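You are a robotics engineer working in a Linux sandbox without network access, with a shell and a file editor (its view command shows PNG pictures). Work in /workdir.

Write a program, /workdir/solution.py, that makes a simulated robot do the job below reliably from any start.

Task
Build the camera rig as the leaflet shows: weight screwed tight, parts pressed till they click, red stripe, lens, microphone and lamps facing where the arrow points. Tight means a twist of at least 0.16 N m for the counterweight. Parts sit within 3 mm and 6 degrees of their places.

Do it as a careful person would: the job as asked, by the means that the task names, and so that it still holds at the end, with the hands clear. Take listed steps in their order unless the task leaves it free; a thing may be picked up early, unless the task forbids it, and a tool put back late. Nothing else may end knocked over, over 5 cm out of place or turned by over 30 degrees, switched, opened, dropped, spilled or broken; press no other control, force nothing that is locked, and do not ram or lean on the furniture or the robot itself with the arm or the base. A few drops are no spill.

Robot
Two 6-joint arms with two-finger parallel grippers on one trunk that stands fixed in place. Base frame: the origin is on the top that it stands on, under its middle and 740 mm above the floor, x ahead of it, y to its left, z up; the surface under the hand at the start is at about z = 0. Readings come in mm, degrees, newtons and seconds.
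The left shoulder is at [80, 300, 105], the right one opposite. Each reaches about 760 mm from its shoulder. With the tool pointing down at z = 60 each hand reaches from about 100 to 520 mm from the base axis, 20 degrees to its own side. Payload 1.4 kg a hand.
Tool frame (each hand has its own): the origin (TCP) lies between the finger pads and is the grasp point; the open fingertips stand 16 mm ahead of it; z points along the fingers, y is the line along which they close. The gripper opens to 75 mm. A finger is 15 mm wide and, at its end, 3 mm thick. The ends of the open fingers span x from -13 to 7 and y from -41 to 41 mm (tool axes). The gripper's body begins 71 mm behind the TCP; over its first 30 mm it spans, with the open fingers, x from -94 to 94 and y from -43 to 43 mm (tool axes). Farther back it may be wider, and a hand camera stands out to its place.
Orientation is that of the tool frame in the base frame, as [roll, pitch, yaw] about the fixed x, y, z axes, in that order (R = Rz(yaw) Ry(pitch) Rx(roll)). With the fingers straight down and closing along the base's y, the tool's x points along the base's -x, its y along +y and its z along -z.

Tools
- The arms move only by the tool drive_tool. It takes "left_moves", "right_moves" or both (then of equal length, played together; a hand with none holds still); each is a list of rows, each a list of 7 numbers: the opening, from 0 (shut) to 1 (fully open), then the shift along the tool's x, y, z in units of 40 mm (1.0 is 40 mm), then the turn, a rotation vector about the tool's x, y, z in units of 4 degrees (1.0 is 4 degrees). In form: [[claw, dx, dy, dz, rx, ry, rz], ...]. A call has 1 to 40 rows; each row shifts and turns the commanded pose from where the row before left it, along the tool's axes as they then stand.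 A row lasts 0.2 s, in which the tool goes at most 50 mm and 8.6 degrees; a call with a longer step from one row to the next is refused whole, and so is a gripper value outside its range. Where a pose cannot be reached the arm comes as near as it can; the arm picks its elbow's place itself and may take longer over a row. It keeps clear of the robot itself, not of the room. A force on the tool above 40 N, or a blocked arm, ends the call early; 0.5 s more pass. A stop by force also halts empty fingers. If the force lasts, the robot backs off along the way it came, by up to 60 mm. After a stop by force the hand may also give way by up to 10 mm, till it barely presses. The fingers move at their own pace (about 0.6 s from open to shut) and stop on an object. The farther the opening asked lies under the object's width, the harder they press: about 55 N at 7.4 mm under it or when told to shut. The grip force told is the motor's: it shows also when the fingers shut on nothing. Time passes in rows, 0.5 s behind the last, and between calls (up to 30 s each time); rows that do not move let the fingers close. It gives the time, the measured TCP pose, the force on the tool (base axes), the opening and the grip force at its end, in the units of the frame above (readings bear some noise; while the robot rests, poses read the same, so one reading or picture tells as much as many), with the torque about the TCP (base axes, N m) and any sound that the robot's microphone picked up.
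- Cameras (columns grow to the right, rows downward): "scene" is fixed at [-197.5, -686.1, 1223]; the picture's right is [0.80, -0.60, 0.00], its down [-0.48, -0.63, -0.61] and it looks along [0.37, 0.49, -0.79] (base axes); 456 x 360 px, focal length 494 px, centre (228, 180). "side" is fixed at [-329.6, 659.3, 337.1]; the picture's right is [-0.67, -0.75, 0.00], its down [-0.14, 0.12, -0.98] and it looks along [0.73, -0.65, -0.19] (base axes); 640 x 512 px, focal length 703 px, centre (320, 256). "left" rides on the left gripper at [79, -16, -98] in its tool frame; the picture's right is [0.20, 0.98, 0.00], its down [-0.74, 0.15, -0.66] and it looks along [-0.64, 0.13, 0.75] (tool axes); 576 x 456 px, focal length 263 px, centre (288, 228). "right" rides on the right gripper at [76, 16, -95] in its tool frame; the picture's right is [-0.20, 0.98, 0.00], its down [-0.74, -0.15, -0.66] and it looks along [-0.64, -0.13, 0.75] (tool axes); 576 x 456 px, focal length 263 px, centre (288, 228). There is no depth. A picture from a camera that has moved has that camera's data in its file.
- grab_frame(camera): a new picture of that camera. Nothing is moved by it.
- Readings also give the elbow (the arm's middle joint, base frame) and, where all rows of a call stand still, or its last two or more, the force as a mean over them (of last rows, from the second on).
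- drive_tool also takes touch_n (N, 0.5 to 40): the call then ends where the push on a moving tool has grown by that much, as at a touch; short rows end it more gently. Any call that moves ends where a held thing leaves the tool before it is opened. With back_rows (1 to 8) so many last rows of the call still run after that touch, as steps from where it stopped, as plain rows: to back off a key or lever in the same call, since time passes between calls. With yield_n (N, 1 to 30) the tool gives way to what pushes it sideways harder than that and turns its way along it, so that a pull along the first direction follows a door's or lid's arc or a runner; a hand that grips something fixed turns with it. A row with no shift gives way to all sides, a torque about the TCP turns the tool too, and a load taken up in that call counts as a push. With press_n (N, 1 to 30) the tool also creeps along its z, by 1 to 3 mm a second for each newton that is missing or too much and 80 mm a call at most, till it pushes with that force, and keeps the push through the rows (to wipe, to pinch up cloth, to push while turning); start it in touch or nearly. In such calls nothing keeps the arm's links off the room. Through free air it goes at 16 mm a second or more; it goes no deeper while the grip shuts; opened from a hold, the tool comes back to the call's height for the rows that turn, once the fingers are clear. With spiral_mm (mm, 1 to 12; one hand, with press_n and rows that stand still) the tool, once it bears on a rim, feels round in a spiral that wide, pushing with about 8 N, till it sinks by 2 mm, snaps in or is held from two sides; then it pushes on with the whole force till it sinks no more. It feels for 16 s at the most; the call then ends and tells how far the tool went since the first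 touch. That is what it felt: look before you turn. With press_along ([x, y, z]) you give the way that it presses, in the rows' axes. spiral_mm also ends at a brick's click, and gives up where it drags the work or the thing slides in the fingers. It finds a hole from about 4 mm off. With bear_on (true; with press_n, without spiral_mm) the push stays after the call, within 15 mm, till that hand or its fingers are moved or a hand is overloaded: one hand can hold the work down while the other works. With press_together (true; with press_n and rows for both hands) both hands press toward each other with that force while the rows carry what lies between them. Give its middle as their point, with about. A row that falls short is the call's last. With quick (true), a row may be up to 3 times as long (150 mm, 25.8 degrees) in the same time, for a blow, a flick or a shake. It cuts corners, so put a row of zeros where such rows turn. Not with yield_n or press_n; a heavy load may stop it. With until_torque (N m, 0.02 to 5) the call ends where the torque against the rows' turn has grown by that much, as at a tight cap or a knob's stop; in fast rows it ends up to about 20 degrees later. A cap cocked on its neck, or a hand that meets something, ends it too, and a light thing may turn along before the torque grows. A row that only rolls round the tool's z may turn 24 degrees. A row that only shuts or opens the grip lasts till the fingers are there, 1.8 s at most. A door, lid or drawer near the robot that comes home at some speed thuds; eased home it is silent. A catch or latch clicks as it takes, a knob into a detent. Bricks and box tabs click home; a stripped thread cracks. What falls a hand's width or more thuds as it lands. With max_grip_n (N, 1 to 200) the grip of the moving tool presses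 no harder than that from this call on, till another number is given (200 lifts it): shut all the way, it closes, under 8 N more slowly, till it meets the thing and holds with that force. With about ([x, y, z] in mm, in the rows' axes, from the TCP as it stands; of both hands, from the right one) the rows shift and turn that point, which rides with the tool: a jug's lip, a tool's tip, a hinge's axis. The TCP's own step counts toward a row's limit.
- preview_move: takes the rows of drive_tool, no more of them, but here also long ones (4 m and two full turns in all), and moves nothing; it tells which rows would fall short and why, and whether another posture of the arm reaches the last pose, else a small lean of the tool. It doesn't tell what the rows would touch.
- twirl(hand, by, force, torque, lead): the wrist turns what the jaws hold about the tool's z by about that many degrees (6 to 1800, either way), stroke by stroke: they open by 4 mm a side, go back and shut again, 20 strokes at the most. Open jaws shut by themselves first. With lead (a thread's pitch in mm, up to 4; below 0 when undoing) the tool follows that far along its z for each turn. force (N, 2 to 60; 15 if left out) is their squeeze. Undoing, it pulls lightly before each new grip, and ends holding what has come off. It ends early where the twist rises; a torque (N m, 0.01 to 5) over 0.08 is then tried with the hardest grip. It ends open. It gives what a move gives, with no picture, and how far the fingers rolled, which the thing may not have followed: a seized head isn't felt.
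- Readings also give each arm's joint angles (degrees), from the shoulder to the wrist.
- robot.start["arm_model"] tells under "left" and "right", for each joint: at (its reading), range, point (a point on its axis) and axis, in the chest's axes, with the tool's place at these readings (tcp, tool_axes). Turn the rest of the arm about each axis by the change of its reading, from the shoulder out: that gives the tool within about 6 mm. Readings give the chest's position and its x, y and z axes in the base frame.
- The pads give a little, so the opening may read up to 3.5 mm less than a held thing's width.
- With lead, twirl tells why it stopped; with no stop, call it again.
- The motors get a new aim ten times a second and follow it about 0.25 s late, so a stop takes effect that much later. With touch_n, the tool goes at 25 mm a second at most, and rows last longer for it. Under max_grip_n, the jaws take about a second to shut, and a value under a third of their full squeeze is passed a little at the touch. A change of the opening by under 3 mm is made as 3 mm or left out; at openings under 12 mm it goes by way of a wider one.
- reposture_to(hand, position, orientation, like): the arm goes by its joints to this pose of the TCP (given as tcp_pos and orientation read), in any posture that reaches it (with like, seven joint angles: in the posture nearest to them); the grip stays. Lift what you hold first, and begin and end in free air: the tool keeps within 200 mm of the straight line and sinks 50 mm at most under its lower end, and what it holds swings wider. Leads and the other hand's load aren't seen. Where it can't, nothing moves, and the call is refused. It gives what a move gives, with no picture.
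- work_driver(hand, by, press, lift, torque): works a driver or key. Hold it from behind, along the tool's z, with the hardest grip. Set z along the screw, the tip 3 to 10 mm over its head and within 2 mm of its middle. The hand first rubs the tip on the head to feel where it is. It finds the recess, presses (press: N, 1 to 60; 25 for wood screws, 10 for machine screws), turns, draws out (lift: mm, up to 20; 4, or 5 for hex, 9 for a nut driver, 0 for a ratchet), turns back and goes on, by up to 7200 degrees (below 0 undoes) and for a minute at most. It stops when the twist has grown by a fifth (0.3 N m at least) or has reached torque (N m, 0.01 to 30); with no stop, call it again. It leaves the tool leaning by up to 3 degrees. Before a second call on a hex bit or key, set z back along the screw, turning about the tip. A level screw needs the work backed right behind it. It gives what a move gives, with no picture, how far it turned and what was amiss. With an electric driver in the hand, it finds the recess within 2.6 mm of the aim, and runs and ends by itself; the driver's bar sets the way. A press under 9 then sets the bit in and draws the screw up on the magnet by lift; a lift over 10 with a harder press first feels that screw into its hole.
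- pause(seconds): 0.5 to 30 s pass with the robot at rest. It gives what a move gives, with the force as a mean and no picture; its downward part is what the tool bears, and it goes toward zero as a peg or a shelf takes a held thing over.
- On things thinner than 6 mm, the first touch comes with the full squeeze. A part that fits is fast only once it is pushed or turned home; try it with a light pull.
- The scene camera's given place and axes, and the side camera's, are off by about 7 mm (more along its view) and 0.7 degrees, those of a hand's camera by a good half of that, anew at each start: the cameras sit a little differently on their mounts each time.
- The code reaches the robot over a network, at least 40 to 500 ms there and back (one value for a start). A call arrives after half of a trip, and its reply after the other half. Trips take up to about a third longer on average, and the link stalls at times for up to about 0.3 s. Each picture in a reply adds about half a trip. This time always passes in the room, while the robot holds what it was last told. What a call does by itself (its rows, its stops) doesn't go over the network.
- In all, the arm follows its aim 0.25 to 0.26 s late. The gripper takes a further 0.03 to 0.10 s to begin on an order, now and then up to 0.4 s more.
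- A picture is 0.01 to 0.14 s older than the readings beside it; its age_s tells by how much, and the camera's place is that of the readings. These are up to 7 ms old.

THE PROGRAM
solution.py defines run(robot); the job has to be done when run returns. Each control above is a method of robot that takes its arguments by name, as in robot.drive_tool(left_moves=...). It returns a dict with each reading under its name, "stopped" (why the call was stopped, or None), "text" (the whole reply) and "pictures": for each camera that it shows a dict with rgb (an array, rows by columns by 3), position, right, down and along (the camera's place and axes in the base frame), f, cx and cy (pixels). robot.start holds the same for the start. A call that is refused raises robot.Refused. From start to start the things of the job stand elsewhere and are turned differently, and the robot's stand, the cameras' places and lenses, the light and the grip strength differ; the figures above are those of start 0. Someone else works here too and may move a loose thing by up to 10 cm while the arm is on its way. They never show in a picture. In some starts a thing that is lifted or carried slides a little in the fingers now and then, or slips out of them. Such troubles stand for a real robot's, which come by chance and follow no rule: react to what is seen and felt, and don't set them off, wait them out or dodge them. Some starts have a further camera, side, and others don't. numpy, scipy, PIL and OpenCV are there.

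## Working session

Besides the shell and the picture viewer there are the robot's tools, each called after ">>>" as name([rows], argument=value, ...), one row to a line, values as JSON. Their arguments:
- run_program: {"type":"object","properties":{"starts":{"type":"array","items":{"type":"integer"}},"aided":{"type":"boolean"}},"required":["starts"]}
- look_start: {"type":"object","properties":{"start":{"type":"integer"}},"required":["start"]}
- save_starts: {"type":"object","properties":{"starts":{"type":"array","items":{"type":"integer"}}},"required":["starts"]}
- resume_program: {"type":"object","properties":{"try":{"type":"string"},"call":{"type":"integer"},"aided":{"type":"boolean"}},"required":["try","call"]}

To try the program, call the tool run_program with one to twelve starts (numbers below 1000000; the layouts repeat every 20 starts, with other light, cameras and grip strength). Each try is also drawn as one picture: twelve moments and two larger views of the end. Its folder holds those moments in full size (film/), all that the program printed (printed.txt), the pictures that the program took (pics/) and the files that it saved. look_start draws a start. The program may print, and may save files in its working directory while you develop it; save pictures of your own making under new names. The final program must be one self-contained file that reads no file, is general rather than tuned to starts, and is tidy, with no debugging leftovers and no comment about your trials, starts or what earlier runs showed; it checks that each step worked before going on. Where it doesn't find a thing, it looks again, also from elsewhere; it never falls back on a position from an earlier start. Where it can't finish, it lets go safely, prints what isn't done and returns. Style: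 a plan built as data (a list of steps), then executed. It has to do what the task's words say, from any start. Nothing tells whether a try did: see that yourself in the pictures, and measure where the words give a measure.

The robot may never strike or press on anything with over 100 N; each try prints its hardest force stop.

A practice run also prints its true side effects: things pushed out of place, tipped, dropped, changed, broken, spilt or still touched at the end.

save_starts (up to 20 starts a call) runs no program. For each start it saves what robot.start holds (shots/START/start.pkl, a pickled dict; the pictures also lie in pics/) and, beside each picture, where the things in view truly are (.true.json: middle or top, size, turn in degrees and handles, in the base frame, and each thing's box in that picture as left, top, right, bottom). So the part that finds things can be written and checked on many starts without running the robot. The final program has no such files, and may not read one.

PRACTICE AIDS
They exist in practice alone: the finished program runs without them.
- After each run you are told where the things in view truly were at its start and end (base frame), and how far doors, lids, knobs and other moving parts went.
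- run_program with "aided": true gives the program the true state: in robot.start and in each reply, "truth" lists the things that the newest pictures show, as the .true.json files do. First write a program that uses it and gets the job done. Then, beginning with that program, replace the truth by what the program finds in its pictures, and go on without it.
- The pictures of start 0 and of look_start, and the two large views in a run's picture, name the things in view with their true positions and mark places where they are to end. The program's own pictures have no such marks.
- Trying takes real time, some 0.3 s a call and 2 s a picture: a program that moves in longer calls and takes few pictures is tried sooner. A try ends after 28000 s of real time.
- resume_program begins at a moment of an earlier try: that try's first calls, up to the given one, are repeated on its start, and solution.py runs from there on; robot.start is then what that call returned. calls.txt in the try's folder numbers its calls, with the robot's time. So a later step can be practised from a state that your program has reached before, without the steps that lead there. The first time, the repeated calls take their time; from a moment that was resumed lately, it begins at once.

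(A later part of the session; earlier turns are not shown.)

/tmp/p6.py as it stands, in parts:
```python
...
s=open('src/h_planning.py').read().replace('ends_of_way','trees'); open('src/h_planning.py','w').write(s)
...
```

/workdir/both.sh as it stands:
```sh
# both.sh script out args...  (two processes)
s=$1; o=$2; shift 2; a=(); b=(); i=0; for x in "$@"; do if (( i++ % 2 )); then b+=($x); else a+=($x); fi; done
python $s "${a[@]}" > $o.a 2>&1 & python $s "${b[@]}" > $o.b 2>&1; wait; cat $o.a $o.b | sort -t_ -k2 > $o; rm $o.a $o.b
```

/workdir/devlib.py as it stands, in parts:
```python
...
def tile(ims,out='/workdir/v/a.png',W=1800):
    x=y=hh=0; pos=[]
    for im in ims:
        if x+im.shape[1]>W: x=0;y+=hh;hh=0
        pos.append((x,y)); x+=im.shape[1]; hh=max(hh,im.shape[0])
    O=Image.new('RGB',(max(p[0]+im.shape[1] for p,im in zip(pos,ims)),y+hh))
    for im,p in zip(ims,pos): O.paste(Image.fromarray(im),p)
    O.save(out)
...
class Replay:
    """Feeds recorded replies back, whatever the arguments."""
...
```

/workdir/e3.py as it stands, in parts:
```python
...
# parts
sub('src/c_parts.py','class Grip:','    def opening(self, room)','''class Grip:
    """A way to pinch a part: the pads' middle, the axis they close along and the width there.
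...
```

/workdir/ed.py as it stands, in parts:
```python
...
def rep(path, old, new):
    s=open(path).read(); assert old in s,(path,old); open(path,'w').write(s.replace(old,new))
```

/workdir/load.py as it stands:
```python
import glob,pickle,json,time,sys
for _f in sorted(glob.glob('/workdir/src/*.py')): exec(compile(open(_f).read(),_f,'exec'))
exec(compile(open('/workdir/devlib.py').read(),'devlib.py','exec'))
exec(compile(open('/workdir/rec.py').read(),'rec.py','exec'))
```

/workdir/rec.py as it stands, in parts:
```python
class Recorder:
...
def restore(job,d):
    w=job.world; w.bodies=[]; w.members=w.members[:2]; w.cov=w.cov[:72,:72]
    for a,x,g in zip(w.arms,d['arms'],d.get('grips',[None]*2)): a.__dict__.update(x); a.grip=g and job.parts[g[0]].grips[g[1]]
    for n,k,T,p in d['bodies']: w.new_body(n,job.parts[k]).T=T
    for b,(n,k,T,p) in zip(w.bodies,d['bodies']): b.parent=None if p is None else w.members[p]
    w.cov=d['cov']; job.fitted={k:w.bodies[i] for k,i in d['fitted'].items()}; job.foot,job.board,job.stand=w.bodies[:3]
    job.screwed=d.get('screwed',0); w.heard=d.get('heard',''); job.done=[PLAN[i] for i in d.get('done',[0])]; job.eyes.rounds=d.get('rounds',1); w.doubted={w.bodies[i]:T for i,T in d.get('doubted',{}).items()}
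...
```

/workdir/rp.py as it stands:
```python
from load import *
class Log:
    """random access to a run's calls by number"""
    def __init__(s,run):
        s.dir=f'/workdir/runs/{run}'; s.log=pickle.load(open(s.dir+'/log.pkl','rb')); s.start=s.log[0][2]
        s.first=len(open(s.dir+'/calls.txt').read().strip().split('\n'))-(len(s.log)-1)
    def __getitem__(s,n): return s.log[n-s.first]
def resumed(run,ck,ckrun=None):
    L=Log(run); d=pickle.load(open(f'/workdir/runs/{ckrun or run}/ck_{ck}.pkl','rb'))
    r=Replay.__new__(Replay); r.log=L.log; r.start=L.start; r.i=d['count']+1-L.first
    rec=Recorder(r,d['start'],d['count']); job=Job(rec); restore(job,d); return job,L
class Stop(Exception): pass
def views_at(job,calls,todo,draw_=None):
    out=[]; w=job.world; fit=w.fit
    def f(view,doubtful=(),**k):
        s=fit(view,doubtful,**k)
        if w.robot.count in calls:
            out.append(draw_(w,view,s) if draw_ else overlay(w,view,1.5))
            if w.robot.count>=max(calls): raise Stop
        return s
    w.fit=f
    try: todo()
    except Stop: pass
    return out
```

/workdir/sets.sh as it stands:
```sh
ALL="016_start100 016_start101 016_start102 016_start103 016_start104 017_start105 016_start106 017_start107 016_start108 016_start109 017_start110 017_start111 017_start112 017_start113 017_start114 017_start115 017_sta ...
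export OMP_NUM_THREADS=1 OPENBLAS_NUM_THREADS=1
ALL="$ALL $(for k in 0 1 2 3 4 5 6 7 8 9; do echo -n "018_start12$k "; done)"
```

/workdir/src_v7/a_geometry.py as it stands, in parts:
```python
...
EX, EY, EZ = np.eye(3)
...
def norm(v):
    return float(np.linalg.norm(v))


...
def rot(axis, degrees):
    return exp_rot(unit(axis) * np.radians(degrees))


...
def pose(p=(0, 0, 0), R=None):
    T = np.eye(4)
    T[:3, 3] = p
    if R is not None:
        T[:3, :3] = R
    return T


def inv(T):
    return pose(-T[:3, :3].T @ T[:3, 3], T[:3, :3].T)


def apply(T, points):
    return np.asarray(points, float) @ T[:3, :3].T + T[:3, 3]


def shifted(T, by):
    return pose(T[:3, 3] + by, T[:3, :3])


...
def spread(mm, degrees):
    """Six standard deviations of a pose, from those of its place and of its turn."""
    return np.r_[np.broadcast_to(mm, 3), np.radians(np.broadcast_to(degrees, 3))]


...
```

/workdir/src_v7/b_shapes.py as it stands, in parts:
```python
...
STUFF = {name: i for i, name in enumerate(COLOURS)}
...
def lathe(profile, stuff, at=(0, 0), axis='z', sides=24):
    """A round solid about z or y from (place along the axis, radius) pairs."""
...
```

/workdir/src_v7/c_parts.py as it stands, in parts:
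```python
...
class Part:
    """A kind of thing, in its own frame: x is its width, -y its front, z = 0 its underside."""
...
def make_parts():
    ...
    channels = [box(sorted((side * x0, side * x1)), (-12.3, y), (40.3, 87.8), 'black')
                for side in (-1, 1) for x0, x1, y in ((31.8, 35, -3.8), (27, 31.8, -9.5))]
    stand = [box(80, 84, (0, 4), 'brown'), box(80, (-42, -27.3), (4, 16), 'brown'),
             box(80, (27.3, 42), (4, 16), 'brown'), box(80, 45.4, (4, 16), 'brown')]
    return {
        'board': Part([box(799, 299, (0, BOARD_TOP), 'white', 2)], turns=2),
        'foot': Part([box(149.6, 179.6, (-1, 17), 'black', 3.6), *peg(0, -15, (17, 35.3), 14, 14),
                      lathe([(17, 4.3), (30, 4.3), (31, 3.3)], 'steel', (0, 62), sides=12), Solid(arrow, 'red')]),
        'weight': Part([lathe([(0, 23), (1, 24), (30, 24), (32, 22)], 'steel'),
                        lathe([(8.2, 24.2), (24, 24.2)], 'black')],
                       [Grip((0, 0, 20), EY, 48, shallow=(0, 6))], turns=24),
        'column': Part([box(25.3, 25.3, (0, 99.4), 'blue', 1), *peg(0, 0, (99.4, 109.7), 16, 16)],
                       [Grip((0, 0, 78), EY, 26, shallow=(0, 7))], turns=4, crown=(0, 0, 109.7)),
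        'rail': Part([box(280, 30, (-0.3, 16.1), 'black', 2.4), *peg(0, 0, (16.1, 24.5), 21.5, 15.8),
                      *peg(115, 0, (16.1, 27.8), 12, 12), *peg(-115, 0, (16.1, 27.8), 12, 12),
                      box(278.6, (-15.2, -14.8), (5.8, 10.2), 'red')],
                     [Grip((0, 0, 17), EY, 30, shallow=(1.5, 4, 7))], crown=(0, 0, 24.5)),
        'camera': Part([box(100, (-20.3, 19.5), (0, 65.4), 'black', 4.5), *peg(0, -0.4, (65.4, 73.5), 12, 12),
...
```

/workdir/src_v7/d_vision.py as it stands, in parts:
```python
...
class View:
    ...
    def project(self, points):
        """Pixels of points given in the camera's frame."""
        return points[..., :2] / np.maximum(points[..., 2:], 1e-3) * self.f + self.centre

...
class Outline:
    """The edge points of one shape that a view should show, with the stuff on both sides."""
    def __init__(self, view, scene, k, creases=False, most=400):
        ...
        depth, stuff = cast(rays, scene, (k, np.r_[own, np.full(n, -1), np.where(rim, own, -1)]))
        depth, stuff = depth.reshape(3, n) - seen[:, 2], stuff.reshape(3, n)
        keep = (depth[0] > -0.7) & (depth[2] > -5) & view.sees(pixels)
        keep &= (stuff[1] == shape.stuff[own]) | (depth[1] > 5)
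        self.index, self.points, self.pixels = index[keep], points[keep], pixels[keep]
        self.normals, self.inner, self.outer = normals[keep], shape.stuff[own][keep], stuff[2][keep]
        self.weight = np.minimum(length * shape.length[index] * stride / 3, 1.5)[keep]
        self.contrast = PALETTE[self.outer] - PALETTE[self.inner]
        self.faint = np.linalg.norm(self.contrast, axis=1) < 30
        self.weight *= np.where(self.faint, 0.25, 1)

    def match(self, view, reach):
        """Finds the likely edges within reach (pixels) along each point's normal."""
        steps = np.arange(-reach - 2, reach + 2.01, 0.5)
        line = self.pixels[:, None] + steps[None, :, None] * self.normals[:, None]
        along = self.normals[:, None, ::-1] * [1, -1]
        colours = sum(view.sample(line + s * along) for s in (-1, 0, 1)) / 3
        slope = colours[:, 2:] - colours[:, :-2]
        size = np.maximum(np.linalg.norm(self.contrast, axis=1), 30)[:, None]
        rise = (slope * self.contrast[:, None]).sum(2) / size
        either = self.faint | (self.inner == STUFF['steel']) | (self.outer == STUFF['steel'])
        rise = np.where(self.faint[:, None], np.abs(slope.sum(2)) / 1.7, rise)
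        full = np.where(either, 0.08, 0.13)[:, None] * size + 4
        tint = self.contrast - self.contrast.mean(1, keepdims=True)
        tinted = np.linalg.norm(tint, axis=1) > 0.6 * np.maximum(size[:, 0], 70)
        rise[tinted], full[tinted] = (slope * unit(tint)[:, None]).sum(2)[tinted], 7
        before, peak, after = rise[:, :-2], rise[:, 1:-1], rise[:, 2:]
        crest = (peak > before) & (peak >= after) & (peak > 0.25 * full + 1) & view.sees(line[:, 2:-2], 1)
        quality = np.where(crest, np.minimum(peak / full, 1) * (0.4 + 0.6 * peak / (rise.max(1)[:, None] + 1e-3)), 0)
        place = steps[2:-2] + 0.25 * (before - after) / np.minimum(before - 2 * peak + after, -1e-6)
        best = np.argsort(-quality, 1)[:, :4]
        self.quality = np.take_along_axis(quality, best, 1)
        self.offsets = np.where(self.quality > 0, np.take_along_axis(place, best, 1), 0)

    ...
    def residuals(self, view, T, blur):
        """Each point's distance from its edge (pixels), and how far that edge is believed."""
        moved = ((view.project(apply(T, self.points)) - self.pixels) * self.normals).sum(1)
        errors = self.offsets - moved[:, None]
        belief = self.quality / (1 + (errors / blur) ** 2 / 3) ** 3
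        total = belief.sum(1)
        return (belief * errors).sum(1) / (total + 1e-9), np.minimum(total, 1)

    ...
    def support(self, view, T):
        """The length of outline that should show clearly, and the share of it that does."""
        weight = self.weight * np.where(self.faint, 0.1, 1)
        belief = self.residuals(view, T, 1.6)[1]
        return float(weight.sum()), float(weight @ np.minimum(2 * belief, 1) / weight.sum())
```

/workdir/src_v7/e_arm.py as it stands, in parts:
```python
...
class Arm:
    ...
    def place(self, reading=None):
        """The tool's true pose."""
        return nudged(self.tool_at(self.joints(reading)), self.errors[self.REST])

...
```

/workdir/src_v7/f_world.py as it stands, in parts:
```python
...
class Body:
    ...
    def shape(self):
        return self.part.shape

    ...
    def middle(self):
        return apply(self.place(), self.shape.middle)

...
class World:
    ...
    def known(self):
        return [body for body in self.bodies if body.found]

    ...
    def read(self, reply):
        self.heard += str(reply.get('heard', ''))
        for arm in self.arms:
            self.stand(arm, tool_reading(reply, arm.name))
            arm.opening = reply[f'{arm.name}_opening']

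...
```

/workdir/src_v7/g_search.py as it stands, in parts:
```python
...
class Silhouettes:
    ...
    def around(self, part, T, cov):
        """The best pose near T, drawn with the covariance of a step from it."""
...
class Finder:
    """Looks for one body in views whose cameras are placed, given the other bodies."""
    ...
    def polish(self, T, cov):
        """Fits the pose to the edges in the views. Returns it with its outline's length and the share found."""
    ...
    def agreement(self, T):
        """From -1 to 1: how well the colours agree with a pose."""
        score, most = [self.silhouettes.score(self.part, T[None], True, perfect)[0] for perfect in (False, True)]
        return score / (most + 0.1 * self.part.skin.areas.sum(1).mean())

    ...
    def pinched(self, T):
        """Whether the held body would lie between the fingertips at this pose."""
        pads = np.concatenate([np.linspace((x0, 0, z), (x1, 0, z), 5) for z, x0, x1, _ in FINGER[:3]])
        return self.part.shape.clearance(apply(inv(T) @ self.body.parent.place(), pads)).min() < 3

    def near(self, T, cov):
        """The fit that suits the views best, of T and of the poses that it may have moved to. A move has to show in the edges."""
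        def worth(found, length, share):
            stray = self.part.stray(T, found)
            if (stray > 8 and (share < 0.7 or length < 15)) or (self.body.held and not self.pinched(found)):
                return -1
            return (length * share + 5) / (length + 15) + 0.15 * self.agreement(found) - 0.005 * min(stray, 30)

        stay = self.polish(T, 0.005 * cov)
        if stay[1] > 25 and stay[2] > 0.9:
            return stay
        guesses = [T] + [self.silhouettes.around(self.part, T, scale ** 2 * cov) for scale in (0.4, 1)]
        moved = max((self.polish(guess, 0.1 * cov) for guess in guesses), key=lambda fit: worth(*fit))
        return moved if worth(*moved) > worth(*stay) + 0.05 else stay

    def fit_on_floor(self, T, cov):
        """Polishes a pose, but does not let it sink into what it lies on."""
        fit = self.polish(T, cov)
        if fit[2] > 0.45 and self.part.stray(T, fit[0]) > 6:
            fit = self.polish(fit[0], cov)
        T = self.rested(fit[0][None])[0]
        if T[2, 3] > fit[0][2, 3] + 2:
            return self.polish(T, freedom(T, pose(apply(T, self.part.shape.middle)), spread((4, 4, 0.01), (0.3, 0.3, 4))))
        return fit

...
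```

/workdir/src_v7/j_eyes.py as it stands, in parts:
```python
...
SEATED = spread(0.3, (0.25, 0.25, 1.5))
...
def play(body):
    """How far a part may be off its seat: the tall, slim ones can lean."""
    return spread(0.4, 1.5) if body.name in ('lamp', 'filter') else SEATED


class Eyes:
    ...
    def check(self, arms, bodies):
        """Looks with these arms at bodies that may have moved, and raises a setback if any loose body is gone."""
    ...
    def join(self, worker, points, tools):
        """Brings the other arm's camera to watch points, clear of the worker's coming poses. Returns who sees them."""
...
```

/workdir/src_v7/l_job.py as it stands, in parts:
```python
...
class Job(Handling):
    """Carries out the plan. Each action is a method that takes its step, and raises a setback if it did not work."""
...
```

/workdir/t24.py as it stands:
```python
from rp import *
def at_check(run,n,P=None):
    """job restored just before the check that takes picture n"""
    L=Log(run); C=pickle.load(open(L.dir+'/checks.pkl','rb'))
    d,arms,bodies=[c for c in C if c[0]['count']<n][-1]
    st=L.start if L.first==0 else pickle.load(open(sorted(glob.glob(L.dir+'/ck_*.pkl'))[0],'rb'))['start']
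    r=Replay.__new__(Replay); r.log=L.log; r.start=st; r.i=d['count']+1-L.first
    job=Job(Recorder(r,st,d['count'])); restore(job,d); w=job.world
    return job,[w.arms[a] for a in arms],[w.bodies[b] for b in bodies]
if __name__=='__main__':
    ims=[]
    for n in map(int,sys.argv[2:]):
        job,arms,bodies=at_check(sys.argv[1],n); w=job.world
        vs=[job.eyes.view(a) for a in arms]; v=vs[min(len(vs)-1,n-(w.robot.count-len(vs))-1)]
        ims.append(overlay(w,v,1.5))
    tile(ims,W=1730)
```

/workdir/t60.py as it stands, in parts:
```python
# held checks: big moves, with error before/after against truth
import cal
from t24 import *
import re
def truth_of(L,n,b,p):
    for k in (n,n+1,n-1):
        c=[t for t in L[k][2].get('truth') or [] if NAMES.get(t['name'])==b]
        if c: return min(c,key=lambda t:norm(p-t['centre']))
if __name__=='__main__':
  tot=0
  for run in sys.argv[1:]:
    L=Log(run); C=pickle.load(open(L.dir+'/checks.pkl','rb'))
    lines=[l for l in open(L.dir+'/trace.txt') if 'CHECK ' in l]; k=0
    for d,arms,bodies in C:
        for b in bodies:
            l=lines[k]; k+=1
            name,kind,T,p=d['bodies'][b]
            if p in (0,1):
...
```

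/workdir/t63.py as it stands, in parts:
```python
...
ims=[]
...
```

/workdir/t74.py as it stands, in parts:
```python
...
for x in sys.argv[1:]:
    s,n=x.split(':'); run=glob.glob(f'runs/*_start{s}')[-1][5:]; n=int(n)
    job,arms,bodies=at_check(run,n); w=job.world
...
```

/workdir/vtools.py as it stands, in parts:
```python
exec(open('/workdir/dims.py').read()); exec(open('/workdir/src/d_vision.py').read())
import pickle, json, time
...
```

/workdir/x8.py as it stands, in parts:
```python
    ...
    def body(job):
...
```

```bash
cd /workdir && cat > t82.py <<'EOF'
# held checks offline with a synthetic slide along gravity (SL=1) or none (SL=0)
import cal,os,re,copy as cp
from t24 import *
from t60 import truth_of
cv2.setNumThreads(1)
SL=float(os.environ.get('SL',1)); SHARE=float(os.environ.get('SHARE',0.15))
for run in sys.argv[1:]:
    L=Log(run); C=pickle.load(open(L.dir+'/checks.pkl','rb'))
    rng=np.random.default_rng(int(run[-3:]))
    r=Replay.__new__(Replay); r.log=L.log; r.start=L.start; job=Job(Recorder(r,L.start,0)); w=job.world
    for d,arms,bodies in C:
        held=[b for b in bodies if d['bodies'][b][3] in (0,1)]; u,s,a=rng.random(),rng.uniform(8,24),rng.normal(0,3)
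        if not held or u>SHARE*(2 if d['bodies'][held[0]][0]=='weight' else 1): continue
        r.i=d['count']+1; w.robot.count=d['count']; restore(job,cp.deepcopy(d)); body=w.bodies[held[0]]; n=d['count']+len(arms)
        tf=truth_of(L,n,'foot',job.foot.middle()) or next((t for j in range(n,0,-1) for t in [truth_of(L,j,'foot',job.foot.middle())] if t),None)
        t=truth_of(L,n,body.name,body.middle())
        if not t or not tf: continue
        def err(): return norm(body.middle()-t['centre']-(job.foot.middle()-tf['centre'])*(1,1,0))
        if SL:
            if err()>6: continue
            up=body.parent.place()[2,:3]*(1,0,1); T0=body.T; body.T=pose(s*up,rot(EY,a))@body.T
            if not Finder(w,[],body).pinched(body.place()): continue
        e0=err(); t0=time.time()
        try: job.eyes.check([w.arms[a] for a in arms],[w.bodies[b] for b in bodies])
        except Setback as s: pass
        print(run,d['count']+1,len(arms),body.name,'%.0f %.0f %.1f'%(e0,err(),time.time()-t0),flush=True)
EOF
cat > t83.py <<'EOF'
import sys,collections
for f in sys.argv[1:]:
    D=collections.defaultdict(list); T=[]
    for l in open(f):
        p=l.split()
        if len(p)==7 and p[0][0]=='0': D[p[3],p[2]].append(float(p[5])>5); T.append(float(p[6]))
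    print(f,' '.join('%s%s %d/%d'%(k[0][:4],k[1],sum(v),len(v)) for k,v in sorted(D.items())),'total',sum(map(sum,D.values())),len(T),'t %.1f'%(sum(T)/len(T)))
EOF
. ./sets.sh; R=$(ls runs | grep "^021"); SHARE=0.4 timeout 560 bash both.sh t82.py v/sl_old.txt $R; python t83.py v/sl_old.txt
```

```text
v/sl_old.txt came1 2/6 came2 0/8 colu1 1/2 colu2 0/9 filt1 1/13 filt2 2/24 lamp1 5/17 lamp2 3/22 micr1 3/8 micr2 0/7 rail1 0/4 rail2 2/8 weig1 7/7 weig2 7/14 total 33 149 t 0.8
```

```bash
cd /workdir && cat ed.py; python - <<'EOF'
p='/workdir/src/g_search.py'; s=open(p).read()
a=s[s.index("    def near(self, T, cov):"):s.index("    def fit_on_floor")]
b='''    def near(self, T, cov):
        """The fit that suits the views best, of T and of the poses that it may have moved or, in a hand, slid down to.

        A move has to show in the edges."""
        def worth(found, length, share):
            stray, unclear = self.part.stray(T, found), share < np.clip(stay[2] + 0.25, 0.5, 0.7) or length < 15
            if (stray > 8 and unclear) or (self.body.held and not self.pinched(found)):
                return -1
            return (length * share + 5) / (length + 15) + 0.15 * self.agreement(found) - 0.005 * min(stray, 30)

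        stay = self.polish(T, 0.005 * cov)
        if stay[1] > 25 and stay[2] > 0.9:
            return stay
        guesses = [T] + [self.silhouettes.around(self.part, T, scale ** 2 * cov) for scale in (0.4, 1)]
        if self.body.held:
            closing = self.body.parent.place()[:3, 1]
            guesses += [shifted(T, mm * (closing[2] * closing - EZ)) for mm in range(5, 30, 5)]
        moved = max((self.polish(guess, 0.1 * cov) for guess in guesses), key=lambda fit: worth(*fit))
        return moved if worth(*moved) > worth(*stay) + 0.05 else stay

'''
open(p,'w').write(s.replace(a,b))
p='/workdir/src/j_eyes.py'; s=open(p).read()
a='''    """How far a part may be off its seat: the tall, slim ones can lean."""
    return spread(0.4, 1.5) if body.name in ('lamp', 'filter') else SEATED
'''
b='''    """How far a part may be off its seat: the tall ones can lean. The column is too slim to show its heading."""
    return {'lamp': spread(0.4, 1.5), 'filter': spread(0.4, 1.5), 'column': spread(0.3, 0.25)}.get(body.name, SEATED)
'''
assert a in s; open(p,'w').write(s.replace(a,b))
EOF
. ./sets.sh; R=$(ls runs | grep "^021"); SHARE=0.4 timeout 560 bash both.sh t82.py v/sl_new.txt $R; python t83.py v/sl_new.txt; awk '$6>5' v/sl_new.txt
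```

```text
def sub(path, a, b, new):
    s=open(path).read(); i=s.index(a); j=s.index(b,i) if b else len(s)
    open(path,'w').write(s[:i]+new+s[j:])
def rep(path, old, new):
    s=open(path).read(); assert old in s,(path,old); open(path,'w').write(s.replace(old,new))
v/sl_new.txt came1 0/6 came2 0/8 colu1 0/2 colu2 0/9 filt1 1/13 filt2 1/24 lamp1 2/17 lamp2 0/22 micr1 0/8 micr2 0/7 rail1 1/4 rail2 0/8 weig1 1/7 weig2 3/14 total 9 149 t 0.8
021_start152 54 2 weight 23 23 0.9
021_start158 443 1 lamp 9 8 0.6
021_start158 50 2 weight 23 22 1.6
021_start163 461 1 lamp 12 11 0.4
021_start163 48 1 weight 12 9 0.5
021_start165 207 1 rail 14 7 0.7
021_start165 495 1 filter 13 13 0.4
021_start168 382 2 filter 23 23 0.7
021_start171 52 2 weight 16 14 1.1
```

```bash
cd /workdir && grep -n "def overlay" -A16 *.py | head -40; cat > t84.py <<'EOF'
# zoomed overlays of a body after a check: NAME START:CALL ...
import cal
from t24 import *
ims=[]
for x in sys.argv[2:]:
    s,n=x.split(':'); run=glob.glob(f'runs/*_start{s}')[-1][5:]; n=int(n)
    job,arms,bodies=at_check(run,n); w=job.world; b=[b for b in bodies if b.name==sys.argv[1]][0]
    try: V=job.eyes.check(arms,bodies)
    except Setback as e: print(e); continue
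    for v in V[:int(os.environ.get('NV',1))]:
        v.T=v.arm.place(v.reading)@v.arm.mount
        K=w.known(); sc=[(k.shape,inv(v.T)@k.place()) for k in K]; o=Outline(v,sc,K.index(b)); o.match(v,3); T=inv(v.T)@b.place()
        bel=o.residuals(v,T,1.6)[1]; c=v.project(apply(T,b.shape.middle)); r=int(b.shape.radius*v.f/T[2,3]*1.1); z=430/(2*r)
        M=np.array([[z,0,215-z*c[0]],[0,z,215-z*c[1]]]); im=cv2.warpAffine(v.rgb,M,(430,430),flags=cv2.INTER_CUBIC)
        for p,q,f in zip(o.pixels,bel,o.faint): cv2.circle(im,tuple((M@np.r_[p,1]).round().astype(int).tolist()),1,(0,255,255) if f else (0,255,0) if q>0.4 else (255,0,0),-1)
        print(x,np.round(o.support(v,T),2) if len(bel) else None); ims.append(im)
tile(ims,W=1730)
EOF
sed -i 's/^import cal$/import cal,os/' t84.py; python t84.py weight 152:54 158:50 171:52 163:48 166:94 168:47 162:47 169:50
```

```text
devlib.py:27:def overlay(world,view,s=1,**k):
devlib.py-28-    return draw(view,[(b.shape,inv(view.T)@b.place()) for b in world.known()],s,**k)
devlib.py-29-def rpy(T): return np.r_[T[:3,3],Rotation.from_matrix(T[:3,:3]).as_euler('xyz',degrees=True)].round(1)
devlib.py-30-def dd(d): return np.r_[d[:3],np.degrees(d[3:])].round(2)
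devlib.py-31-class Replay:
devlib.py-32-    """Feeds recorded replies back, whatever the arguments."""
devlib.py-33-    class Refused(Exception): pass
devlib.py-34-    def __init__(s,path):
devlib.py-35-        s.log=pickle.load(open(path if path.endswith('.pkl') else f'/workdir/runs/{path}/log.pkl','rb')); s.start=s.log[0][2]; s.i=1
devlib.py-36-    def __getattr__(s,name):
devlib.py-37-        def f(**k):
devlib.py-38-            n,_,r=s.log[s.i]; assert n==name,(s.i,n,name); s.i+=1; return r
devlib.py-39-        return f
devlib.py-40-    def truth(s):
devlib.py-41-        seen={}
devlib.py-42-        for _,_,r in s.log[:60]:
devlib.py-43-            for t in (r.get('truth') or []):
--
solution.py:2733:def overlay(world,view,s=1,**k):
solution.py-2734-    return draw(view,[(b.shape,inv(view.T)@b.place()) for b in world.known()],s,**k)
solution.py-2735-def rpy(T): return np.r_[T[:3,3],Rotation.from_matrix(T[:3,:3]).as_euler('xyz',degrees=True)].round(1)
solution.py-2736-def dd(d): return np.r_[d[:3],np.degrees(d[3:])].round(2)
solution.py-2737-class Replay:
solution.py-2738-    """Feeds recorded replies back, whatever the arguments."""
solution.py-2739-    class Refused(Exception): pass
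solution.py-2740-    def __init__(s,path):
solution.py-2741-        s.log=pickle.load(open(path if path.endswith('.pkl') else f'/workdir/runs/{path}/log.pkl','rb')); s.start=s.log[0][2]; s.i=1
solution.py-2742-    def __getattr__(s,name):
solution.py-2743-        def f(**k):
solution.py-2744-            n,_,r=s.log[s.i]; assert n==name,(s.i,n,name); s.i+=1; return r
solution.py-2745-        return f
solution.py-2746-    def truth(s):
solution.py-2747-        seen={}
solution.py-2748-        for _,_,r in s.log[:60]:
solution.py-2749-            for t in (r.get('truth') or []):
152:54 [68.72  0.6 ]
158:50 [66.05  0.67]
171:52 [57.16  0.72]
163:48 [71.92  0.61]
166:94 [75.    0.71]
168:47 [99.45  0.92]
162:47 [97.94  0.82]
169:50 [73.32  0.6 ]
```

View /workdir/v/a.png

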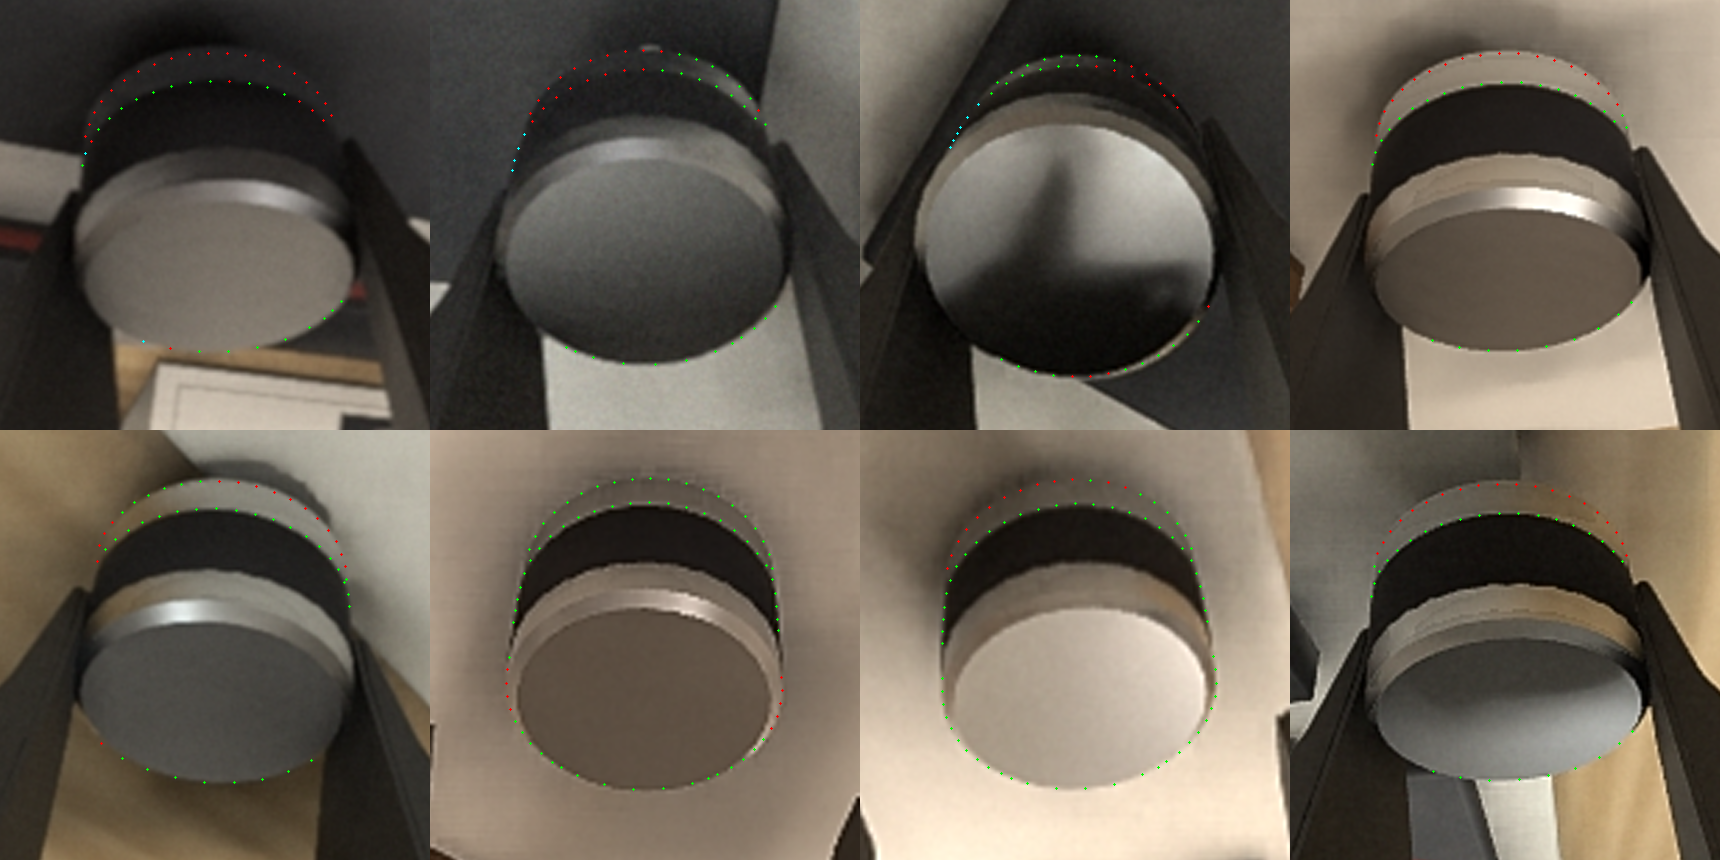

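```bash
cd /workdir && cat src/b_shapes.py; cat t26.py
```

```text
# ---------------------------------------------------------------- shapes

COLOURS = {
    'other': (170, 145, 110), 'white': (205, 200, 192), 'black': (45, 45, 45),
    'steel': (165, 162, 158), 'blue': (25, 60, 115), 'red': (175, 40, 32),
    'orange': (180, 112, 48), 'brown': (125, 85, 48), 'foam': (88, 88, 88),
    'panel': (150, 140, 118), 'mirror': (55, 55, 55), 'hand': (45, 45, 45),
    'plastic': (170, 168, 168), 'cloth': (100, 80, 80), 'print': (205, 200, 192),
}
STUFF = {name: i for i, name in enumerate(COLOURS)}
PALETTE = np.array(list(COLOURS.values()), np.float32)
TELLING = [STUFF[name] for name in ('black', 'white', 'blue', 'foam', 'orange', 'print', 'cloth')]
FAMILY = np.array([{'orange': 1, 'brown': 1, 'blue': 2}.get(name, 0) for name in STUFF])
DIRECTIONS = np.array([(np.sqrt(1 - z * z) * np.cos(2.4 * k), np.sqrt(1 - z * z) * np.sin(2.4 * k), z)
                       for k, z in enumerate(np.linspace(-0.997, 0.997, 300))])


class Solid:
    """A convex solid through rings of corners, swollen by a rounding radius."""

    def __init__(self, rings, stuff, rounding=0.0):
        self.corners = np.concatenate(rings).astype(float)
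        self.stuff, self.rounding = STUFF[stuff], rounding
        n, m = len(rings[0]), len(rings)
        faces = [list(range(n)), list(range((m - 1) * n, m * n))]
        faces += [[k * n + i, k * n + (i + 1) % n, (k + 1) * n + (i + 1) % n, (k + 1) * n + i]
                  for k in range(m - 1) for i in range(n)]
        middle, planes, sides = self.corners.mean(0), [], {}
        for f, face in enumerate(faces):
            ring = self.corners[face]
            normal = unit(cross(ring, np.roll(ring, -1, 0)).sum(0))
            normal *= np.sign(normal @ (ring.mean(0) - middle))
            planes.append([*normal, (ring @ normal).max() + rounding])
            for a, b in zip(face, np.roll(face, -1)):
                sides.setdefault((min(a, b), max(a, b)), []).append(f)
        self.faces, self.planes = faces, np.array(planes)
        self.edges = np.array([[*ends, *pair] for ends, pair in sides.items()])

    def moved(self, T):
        solid, normals = copy.copy(self), self.planes[:, :3] @ T[:3, :3].T
        solid.corners, solid.planes = apply(T, self.corners), np.c_[normals, self.planes[:, 3] + normals @ T[:3, 3]]
        return solid

    def swollen(self, face, normal):
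        """The corners of a face, moved out to the rounded surface."""
        ring = self.corners[face]
        return ring + self.rounding * (normal + 0.7 * np.sign(np.round(ring - ring.mean(0), 6)))


def box(x, y, z, stuff, rounding=0.0):
    """A box between the given limits; a single number is a width about zero."""
    (x0, x1), (y0, y1), (z0, z1) = [
        np.add((-s / 2, s / 2) if np.isscalar(s) else s, (rounding, -rounding)) for s in (x, y, z)]
    return Solid([[(x0, y0, h), (x1, y0, h), (x1, y1, h), (x0, y1, h)] for h in (z0, z1)],
                 stuff, rounding)


def lathe(profile, stuff, at=(0, 0), axis='z', sides=24):
    """A round solid about z or y from (place along the axis, radius) pairs."""
    t = np.arange(sides) * 2 * np.pi / sides
    grow = 1 / np.cos(np.pi / sides) ** 0.67
    rings = [np.c_[at[0] + grow * r * np.cos(t), at[1] + grow * r * np.sin(t), np.full(sides, s)]
             for s, r in profile]
    return Solid([r[:, [0, 2, 1]] if axis == 'y' else r for r in rings], stuff)


def peg(x, y, z, width, depth, chamfer=1.5):
    """A steel peg between two heights: its sides mirror the dark ground, its cap is bright."""
    rings = [[(x + sx * (width / 2 - c), y + sy * (depth / 2 - c), z[1] - chamfer + c)
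              for sx, sy in ((-1, -1), (1, -1), (1, 1), (-1, 1))] for c in (0, chamfer)]
    return [box((x - width / 2, x + width / 2), (y - depth / 2, y + depth / 2),
                (z[0], z[1] - chamfer), 'mirror'), Solid(rings, 'steel')]


class Shape:
    """A rigid set of solids, with sample points along their edges."""

    def __init__(self, solids, spacing=3.0):
        self.solids = solids
        self.planes = np.concatenate([s.planes for s in solids])
        self.first = np.cumsum([0] + [len(s.planes) for s in solids[:-1]])
        self.stuff = np.array([s.stuff for s in solids])
        self.corners = np.concatenate([s.corners for s in solids])
        self.lows = np.array([s.corners.min(0) - s.rounding for s in solids])
        self.highs = np.array([s.corners.max(0) + s.rounding for s in solids])
        self.low, self.high = self.lows.min(0), self.highs.max(0)
        self.middle, self.radius = (self.low + self.high) / 2, norm(self.high - self.low) / 2
        rows, offset = [], 0
        for k, s in enumerate(solids):
            for a, b, f, g in s.edges:
                length = norm(s.corners[b] - s.corners[a])
                if length > 0.8:
                    count = max(1, int(length / spacing))
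                    rows += [(a + offset, b + offset, (i + 0.5) / count, self.first[k] + f,
                              self.first[k] + g, k, s.rounding, length / count) for i in range(count)]
            offset += len(s.corners)
        rows = np.array(rows)
        self.ends, self.share = rows[:, :2].astype(int), rows[:, 2:3]
        a, b = self.corners[self.ends.T]
        self.points, self.tangents = a + (b - a) * self.share, unit(b - a)
        self.left, self.right = self.planes[rows[:, 3:5].astype(int).T, :3]
        self.owner, self.rounding, self.length = rows[:, 5].astype(int), rows[:, 6], rows[:, 7]
        self.sharp = (self.left * self.right).sum(1) < 0.5
        self.rims = self.points + self.rounding[:, None] * unit(self.left + self.right)

    def entries(self, origin, rays):
        """How far along each ray it enters each solid (inf where it misses)."""
        slope = rays.astype(np.float32) @ self.planes[:, :3].T.astype(np.float32)
        slope[slope == 0] = 1e-9
        t = (self.planes[:, 3] - self.planes[:, :3] @ origin).astype(np.float32) / slope
        enter = np.maximum.reduceat(np.where(slope < 0, t, -np.inf), self.first, 1)
        leave = np.minimum.reduceat(np.where(slope > 0, t, np.inf), self.first, 1)
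        return np.where((enter < leave) & (enter > 0), enter, np.inf)

    def clearance(self, points):
        """A lower bound of each point's distance from the shape (negative inside)."""
        height = points @ self.planes[:, :3].T - self.planes[:, 3]
        beyond = np.maximum(self.lows - points[:, None], points[:, None] - self.highs).max(2)
        return np.maximum(np.maximum.reduceat(height, self.first, 1), beyond).min(1)


class Skin:
    """Even sample points on a shape's surface, with the area each shows to each direction.

    For each direction there is also a halo of points just outside the silhouette."""

    def __init__(self, shape, count=160):
        chance = np.random.default_rng(0)
        points, normals, stuff = [], [], []
        density = 15 * count / shape.radius ** 2 / 6
        for solid in shape.solids:
            for plane, face in zip(solid.planes, solid.faces):
                ring = solid.swollen(face, plane[:3])
                for a, b in zip(ring[1:], ring[2:]):
                    many = chance.poisson(density * norm(cross(a - ring[0], b - ring[0])) / 2)
                    points += list(chance.dirichlet((1, 1, 1), many) @ np.array([ring[0], a, b]))
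                    normals += [plane[:3]] * many
                    stuff += [solid.stuff] * many
        points, normals, stuff = np.array(points), np.array(normals), np.array(stuff)
        outer = shape.clearance(points + 0.1 * normals) > 0
        points, normals, stuff = points[outer], normals[outer], stuff[outer]
        features = np.c_[points, 0.2 * shape.radius * normals, 0.3 * shape.radius * stuff]
        features[stuff == STUFF['red'], :3] *= 2.5
        chosen, distance, nearest = [0], np.full(len(points), np.inf), np.zeros(len(points), int)
        for k in range(count):
            new = np.linalg.norm(features - features[chosen[-1]], axis=1)
            nearest[new < distance], distance = k, np.minimum(new, distance)
            chosen.append(distance.argmax())
        chosen, area = chosen[:-1], np.bincount(nearest, minlength=count) / density
        self.points = np.array([points[nearest == k].mean(0) for k in range(count)])
        self.normals, self.stuff = normals[chosen], stuff[chosen]
        self.areas = np.zeros((len(DIRECTIONS), count), np.float32)
        for row, direction in zip(self.areas, DIRECTIONS):
            eye = shape.middle + 1e4 * direction
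            open_to_view = shape.entries(eye, points[chosen] - eye).min(1) > 1 - 1e-4
            row[:] = area * np.maximum(self.normals @ direction, 0) * open_to_view
        self.halos = np.array([halo(shape, direction) for direction in DIRECTIONS], np.float32)
        self.main = np.bincount(self.stuff, self.areas.sum(0) * np.isin(self.stuff, TELLING)).argmax()


def halo(shape, direction, count=48):
    rim = np.flatnonzero((shape.left @ direction > 0) != (shape.right @ direction > 0))
    across = cross(shape.tangents[rim], direction)
    length = np.linalg.norm(across, axis=1) * shape.length[rim]
    across = unit(across * (across * (shape.left + shape.right)[rim]).sum(1)[:, None])
    offset = np.array([2, 4, 7])[np.arange(len(rim)) % 3] * np.sqrt(shape.radius / 50) + shape.rounding[rim]
    points, eye = shape.points[rim] + offset[:, None] * across, shape.middle + 1e4 * direction
    total = np.cumsum(length * np.isinf(shape.entries(eye, points - eye)).all(1))
    return points[np.searchsorted(total, (np.arange(count) + 0.5) / count * total[-1])]
from cal import *
cv2.setNumThreads(1)
_s=Finder.search; STAT=[]
def search(self,g):
    r=_s(self,g)
    if r: _,l,s=self.polish(r[0],np.diag(spread(.1,.1)**2)); STAT.append((self.body.name,l,s,self.agreement(r[0]),apply(r[0],self.part.shape.middle)))
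    return r
Finder.search=search
for run in sys.argv[1:]:
    job,V,r=calibrated(run); w=job.world; E=job.eyes; t=time.time(); STAT.clear()
    E.rounds=1; E.look_round=lambda: V; E.calibrate=lambda *a:None; job.find(PLAN[0])
    pickle.dump(snapshot(job),open(f'v/found_{run}.pkl','wb')); pickle.dump(STAT,open(f'v/stat_{run}.pkl','wb'))
    print(run,'%.0f'%(time.time()-t),compare(w,r.truth(),True),'|',' '.join('%s:%.0f/%.2f/%.2f'%(n[:4],l,s,a) for n,l,s,a,_ in STAT if (s<.8 or a<.4) and ' ' not in n and n!='leaflet'),flush=True)
```

```bash
cd /workdir && . ./sets.sh && (time timeout 570 bash both.sh t26.py v/s_old.txt $ALL) 2>&1 | grep real; cut -c1-210 v/s_old.txt | grep -o "^[0-9_a-z]*\|weig[^ ]* *\[[^]]*\]\|weig:[^ ]*" | tr '\n' ' ' | sed 's/ 0\([01]\)/\n0\1/g'; head -3 v/s_old.txt
```

```text
real	9m28.493s
007_start0
008_start1
015_start1
016_start100
016_start101
016_start102
016_start103
016_start104 weig:287/0.94/0.33
017_start105 weig:344/0.75/0.63
016_start106 weig:319/0.78/0.58
017_start107
016_start108 weig:333/0.91/0.38
016_start109 weig:309/0.91/0.39
017_start110 weig:360/0.74/0.64
017_start111 weig:306/0.57/0.54
017_start112
017_start113
017_start114
017_start115
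017_start116
017_start117
017_start118
017_start119
018_start120
018_start121
018_start122
018_start123
018_start124 weig:288/0.91/0.38
018_start125 weig:348/0.73/0.61
018_start126 weig:329/0.67/0.60
018_start127
018_start128
018_start129 weig:311/0.90/0.37
015_start2
007_start3 007_start0 41  | rail:788/0.74/0.48
008_start1 27  | 
015_start1 27  | 
```

```bash
cd /workdir && python - <<'EOF'
from ed import *
rep('src/c_parts.py',"""Part([lathe([(0, 23), (1, 24), (30, 24), (32, 22)], 'steel'),
                        lathe([(8.2, 24.2), (24, 24.2)], 'black')],""","""Part([lathe([(0, 23), (1, 24), (8.2, 24)], 'chrome'), lathe([(8.2, 24.1), (24, 24.1)], 'black'),
                        lathe([(24, 24), (30, 24), (32, 22)], 'steel')],""")
rep('src/b_shapes.py',"'print': (205, 200, 192),\n","'print': (205, 200, 192), 'chrome': (150, 148, 145),\n")
rep('src/d_vision.py',"""        self.faint = np.linalg.norm(self.contrast, axis=1) < 30
""","""        self.faint = (np.linalg.norm(self.contrast, axis=1) < 30) | (self.inner == STUFF['chrome'])
""")
rep('src/d_vision.py',"""(self.inner == STUFF['steel']) | (self.outer == STUFF['steel'])""","""(self.inner == STUFF['steel']) | np.isin(self.outer, (STUFF['steel'], STUFF['chrome']))""")
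EOF
. ./sets.sh; python t84.py weight 152:54 158:50 171:52 163:48 166:94 168:47 162:47 169:50
```

```text
152:54 [58.97  0.81]
158:50 [61.91  0.8 ]
171:52 [62.16  0.41]
163:48 [60.73  1.  ]
166:94 [64.37  0.99]
168:47 [102.13   0.91]
162:47 [100.63   1.  ]
169:50 [63.43  1.  ]
```

View /workdir/v/a.png

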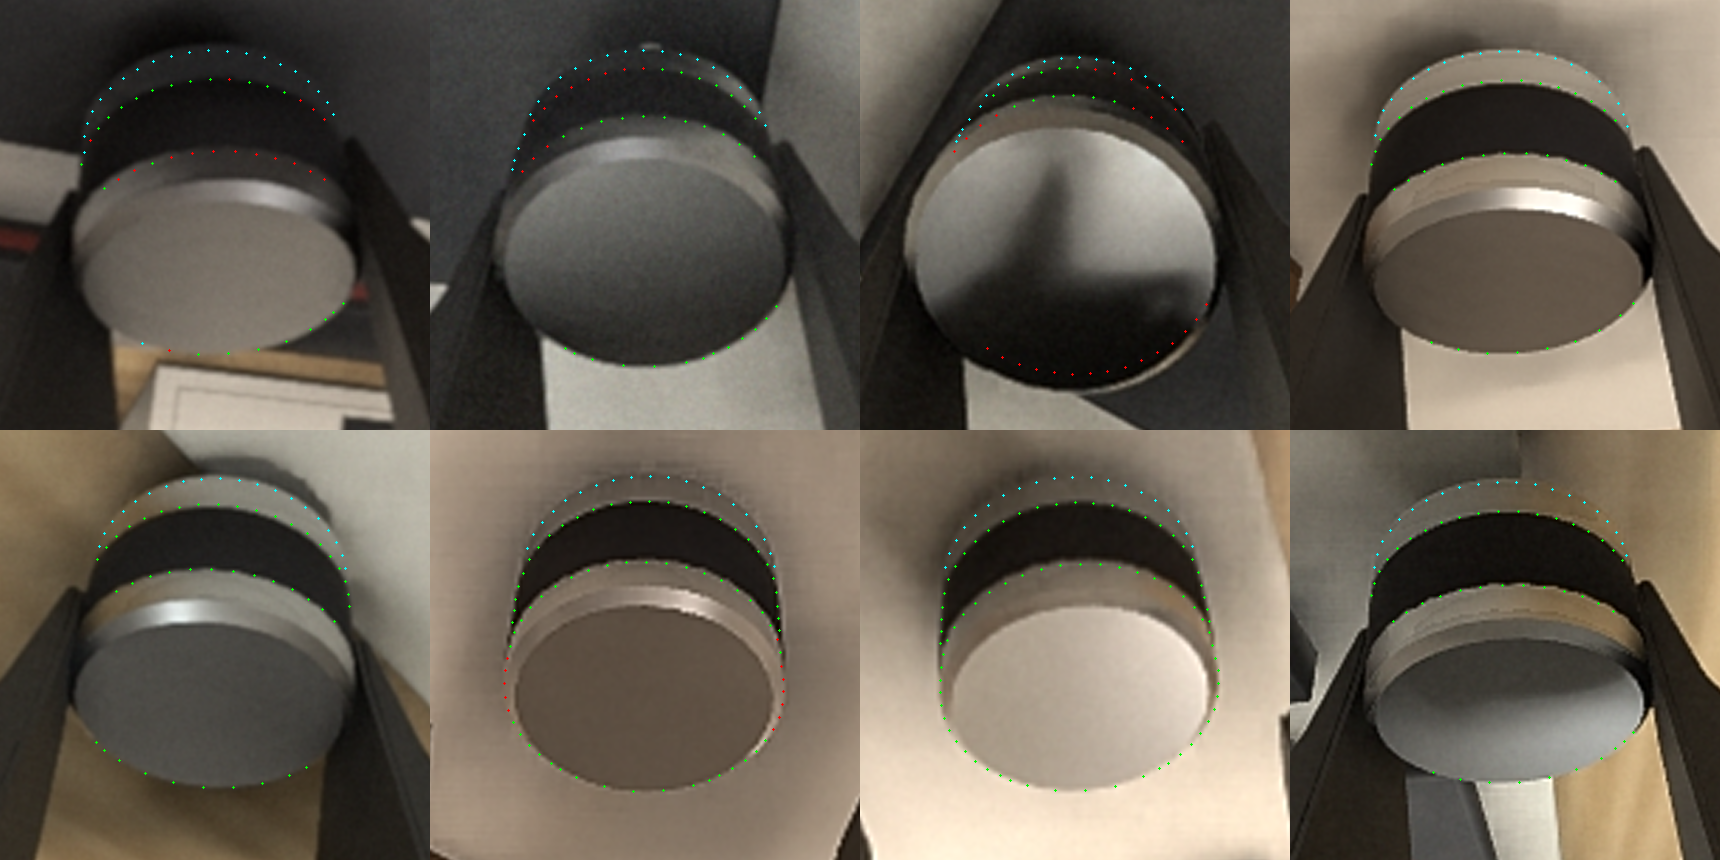

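```bash
cd /workdir && . ./sets.sh; python t63.py 171:52 | tail -6; sed -i "s/if not held or u>SHARE/if not held or d['bodies'][held[0]][0] not in os.environ.get('ONLY',d['bodies'][held[0]][0]) or u>SHARE/" t82.py; R=$(ls runs | grep "^02[1]\|^019"); ONLY=weight SHARE=0.5 timeout 500 bash both.sh t82.py v/sl_new.txt $R; python t83.py v/sl_new.txt; awk '$6>5' v/sl_new.txt;  ONLY=weight SL=0 SHARE=0.5 timeout 500 bash both.sh t82.py v/sl_new0.txt $R; python t83.py v/sl_new0.txt; awk '$6>3' v/sl_new0.txt
```

```text
171:52 weight 2 before 1/-0
    stay stray 0 len 61 share 0.77 agree -7.19 err 1/-0
       T stray 2 len 61 share 0.78 agree -7.74 err 1/0
    c0.4 stray 26 len 57 share 0.31 agree -0.40 err 20/13
    c1.0 stray 67 len 104 share 0.07 agree 0.15 err 61/18
v/sl_new.txt weig1 2/24 weig2 3/44 total 5 68 t 1.6
019_start130 251 1 weight 18 8 1.1
019_start137 47 1 weight 17 16 0.9
021_start158 50 2 weight 23 22 3.1
021_start158 54 2 weight 17 16 2.0
021_start171 52 2 weight 16 14 2.4
v/sl_new0.txt weig1 1/27 weig2 6/53 total 7 80 t 1.8
019_start137 47 1 weight 3 14 1.2
021_start166 107 2 weight 10 10 2.9
021_start166 112 2 weight 10 10 3.0
021_start166 117 2 weight 14 9 2.8
021_start166 122 2 weight 8 9 2.2
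021_start166 126 2 weight 10 10 2.5
021_start171 52 2 weight 2 9 3.0
```

```bash
cd /workdir && . ./sets.sh; python - <<'EOF'
from ed import *
rep('src/g_search.py',"return score / (most + 0.1 * self.part.skin.areas.sum(1).mean())","return score / (most + max(-score, 0) + 0.1 * self.part.skin.areas.sum(1).mean())")
EOF
python t63.py 137:47 158:50 | tail -12;  python t84.py weight 137:47 171:52 166:107 166:122 130:251 158:54
```

```text
137:47 weight 1 before 2/1
    stay stray 2 len 56 share 0.97 agree 0.41 err 2/0
       T stray 4 len 57 share 0.97 agree 0.44 err 4/0
    c0.4 stray 6 len 57 share 0.99 agree 0.44 err 5/1
    c1.0 stray 5 len 57 share 0.96 agree 0.44 err 5/1
158:50 weight 2 before 3/1
    stay stray 0 len 73 share 0.73 agree -0.15 err 2/1
       T stray 2 len 73 share 0.79 agree -0.12 err 2/1
    c0.4 stray 3 len 72 share 0.78 agree -0.12 err 1/0
    c1.0 stray 37 len 31 share 0.24 agree 0.45 err 9/60
137:47 [55.54  0.97]
171:52 [60.59  0.79]
166:107 [45.9  0.4]
166:122 [51.79  0.26]
130:251 [33.92  0.98]
158:54 [60.75  0.64]
```

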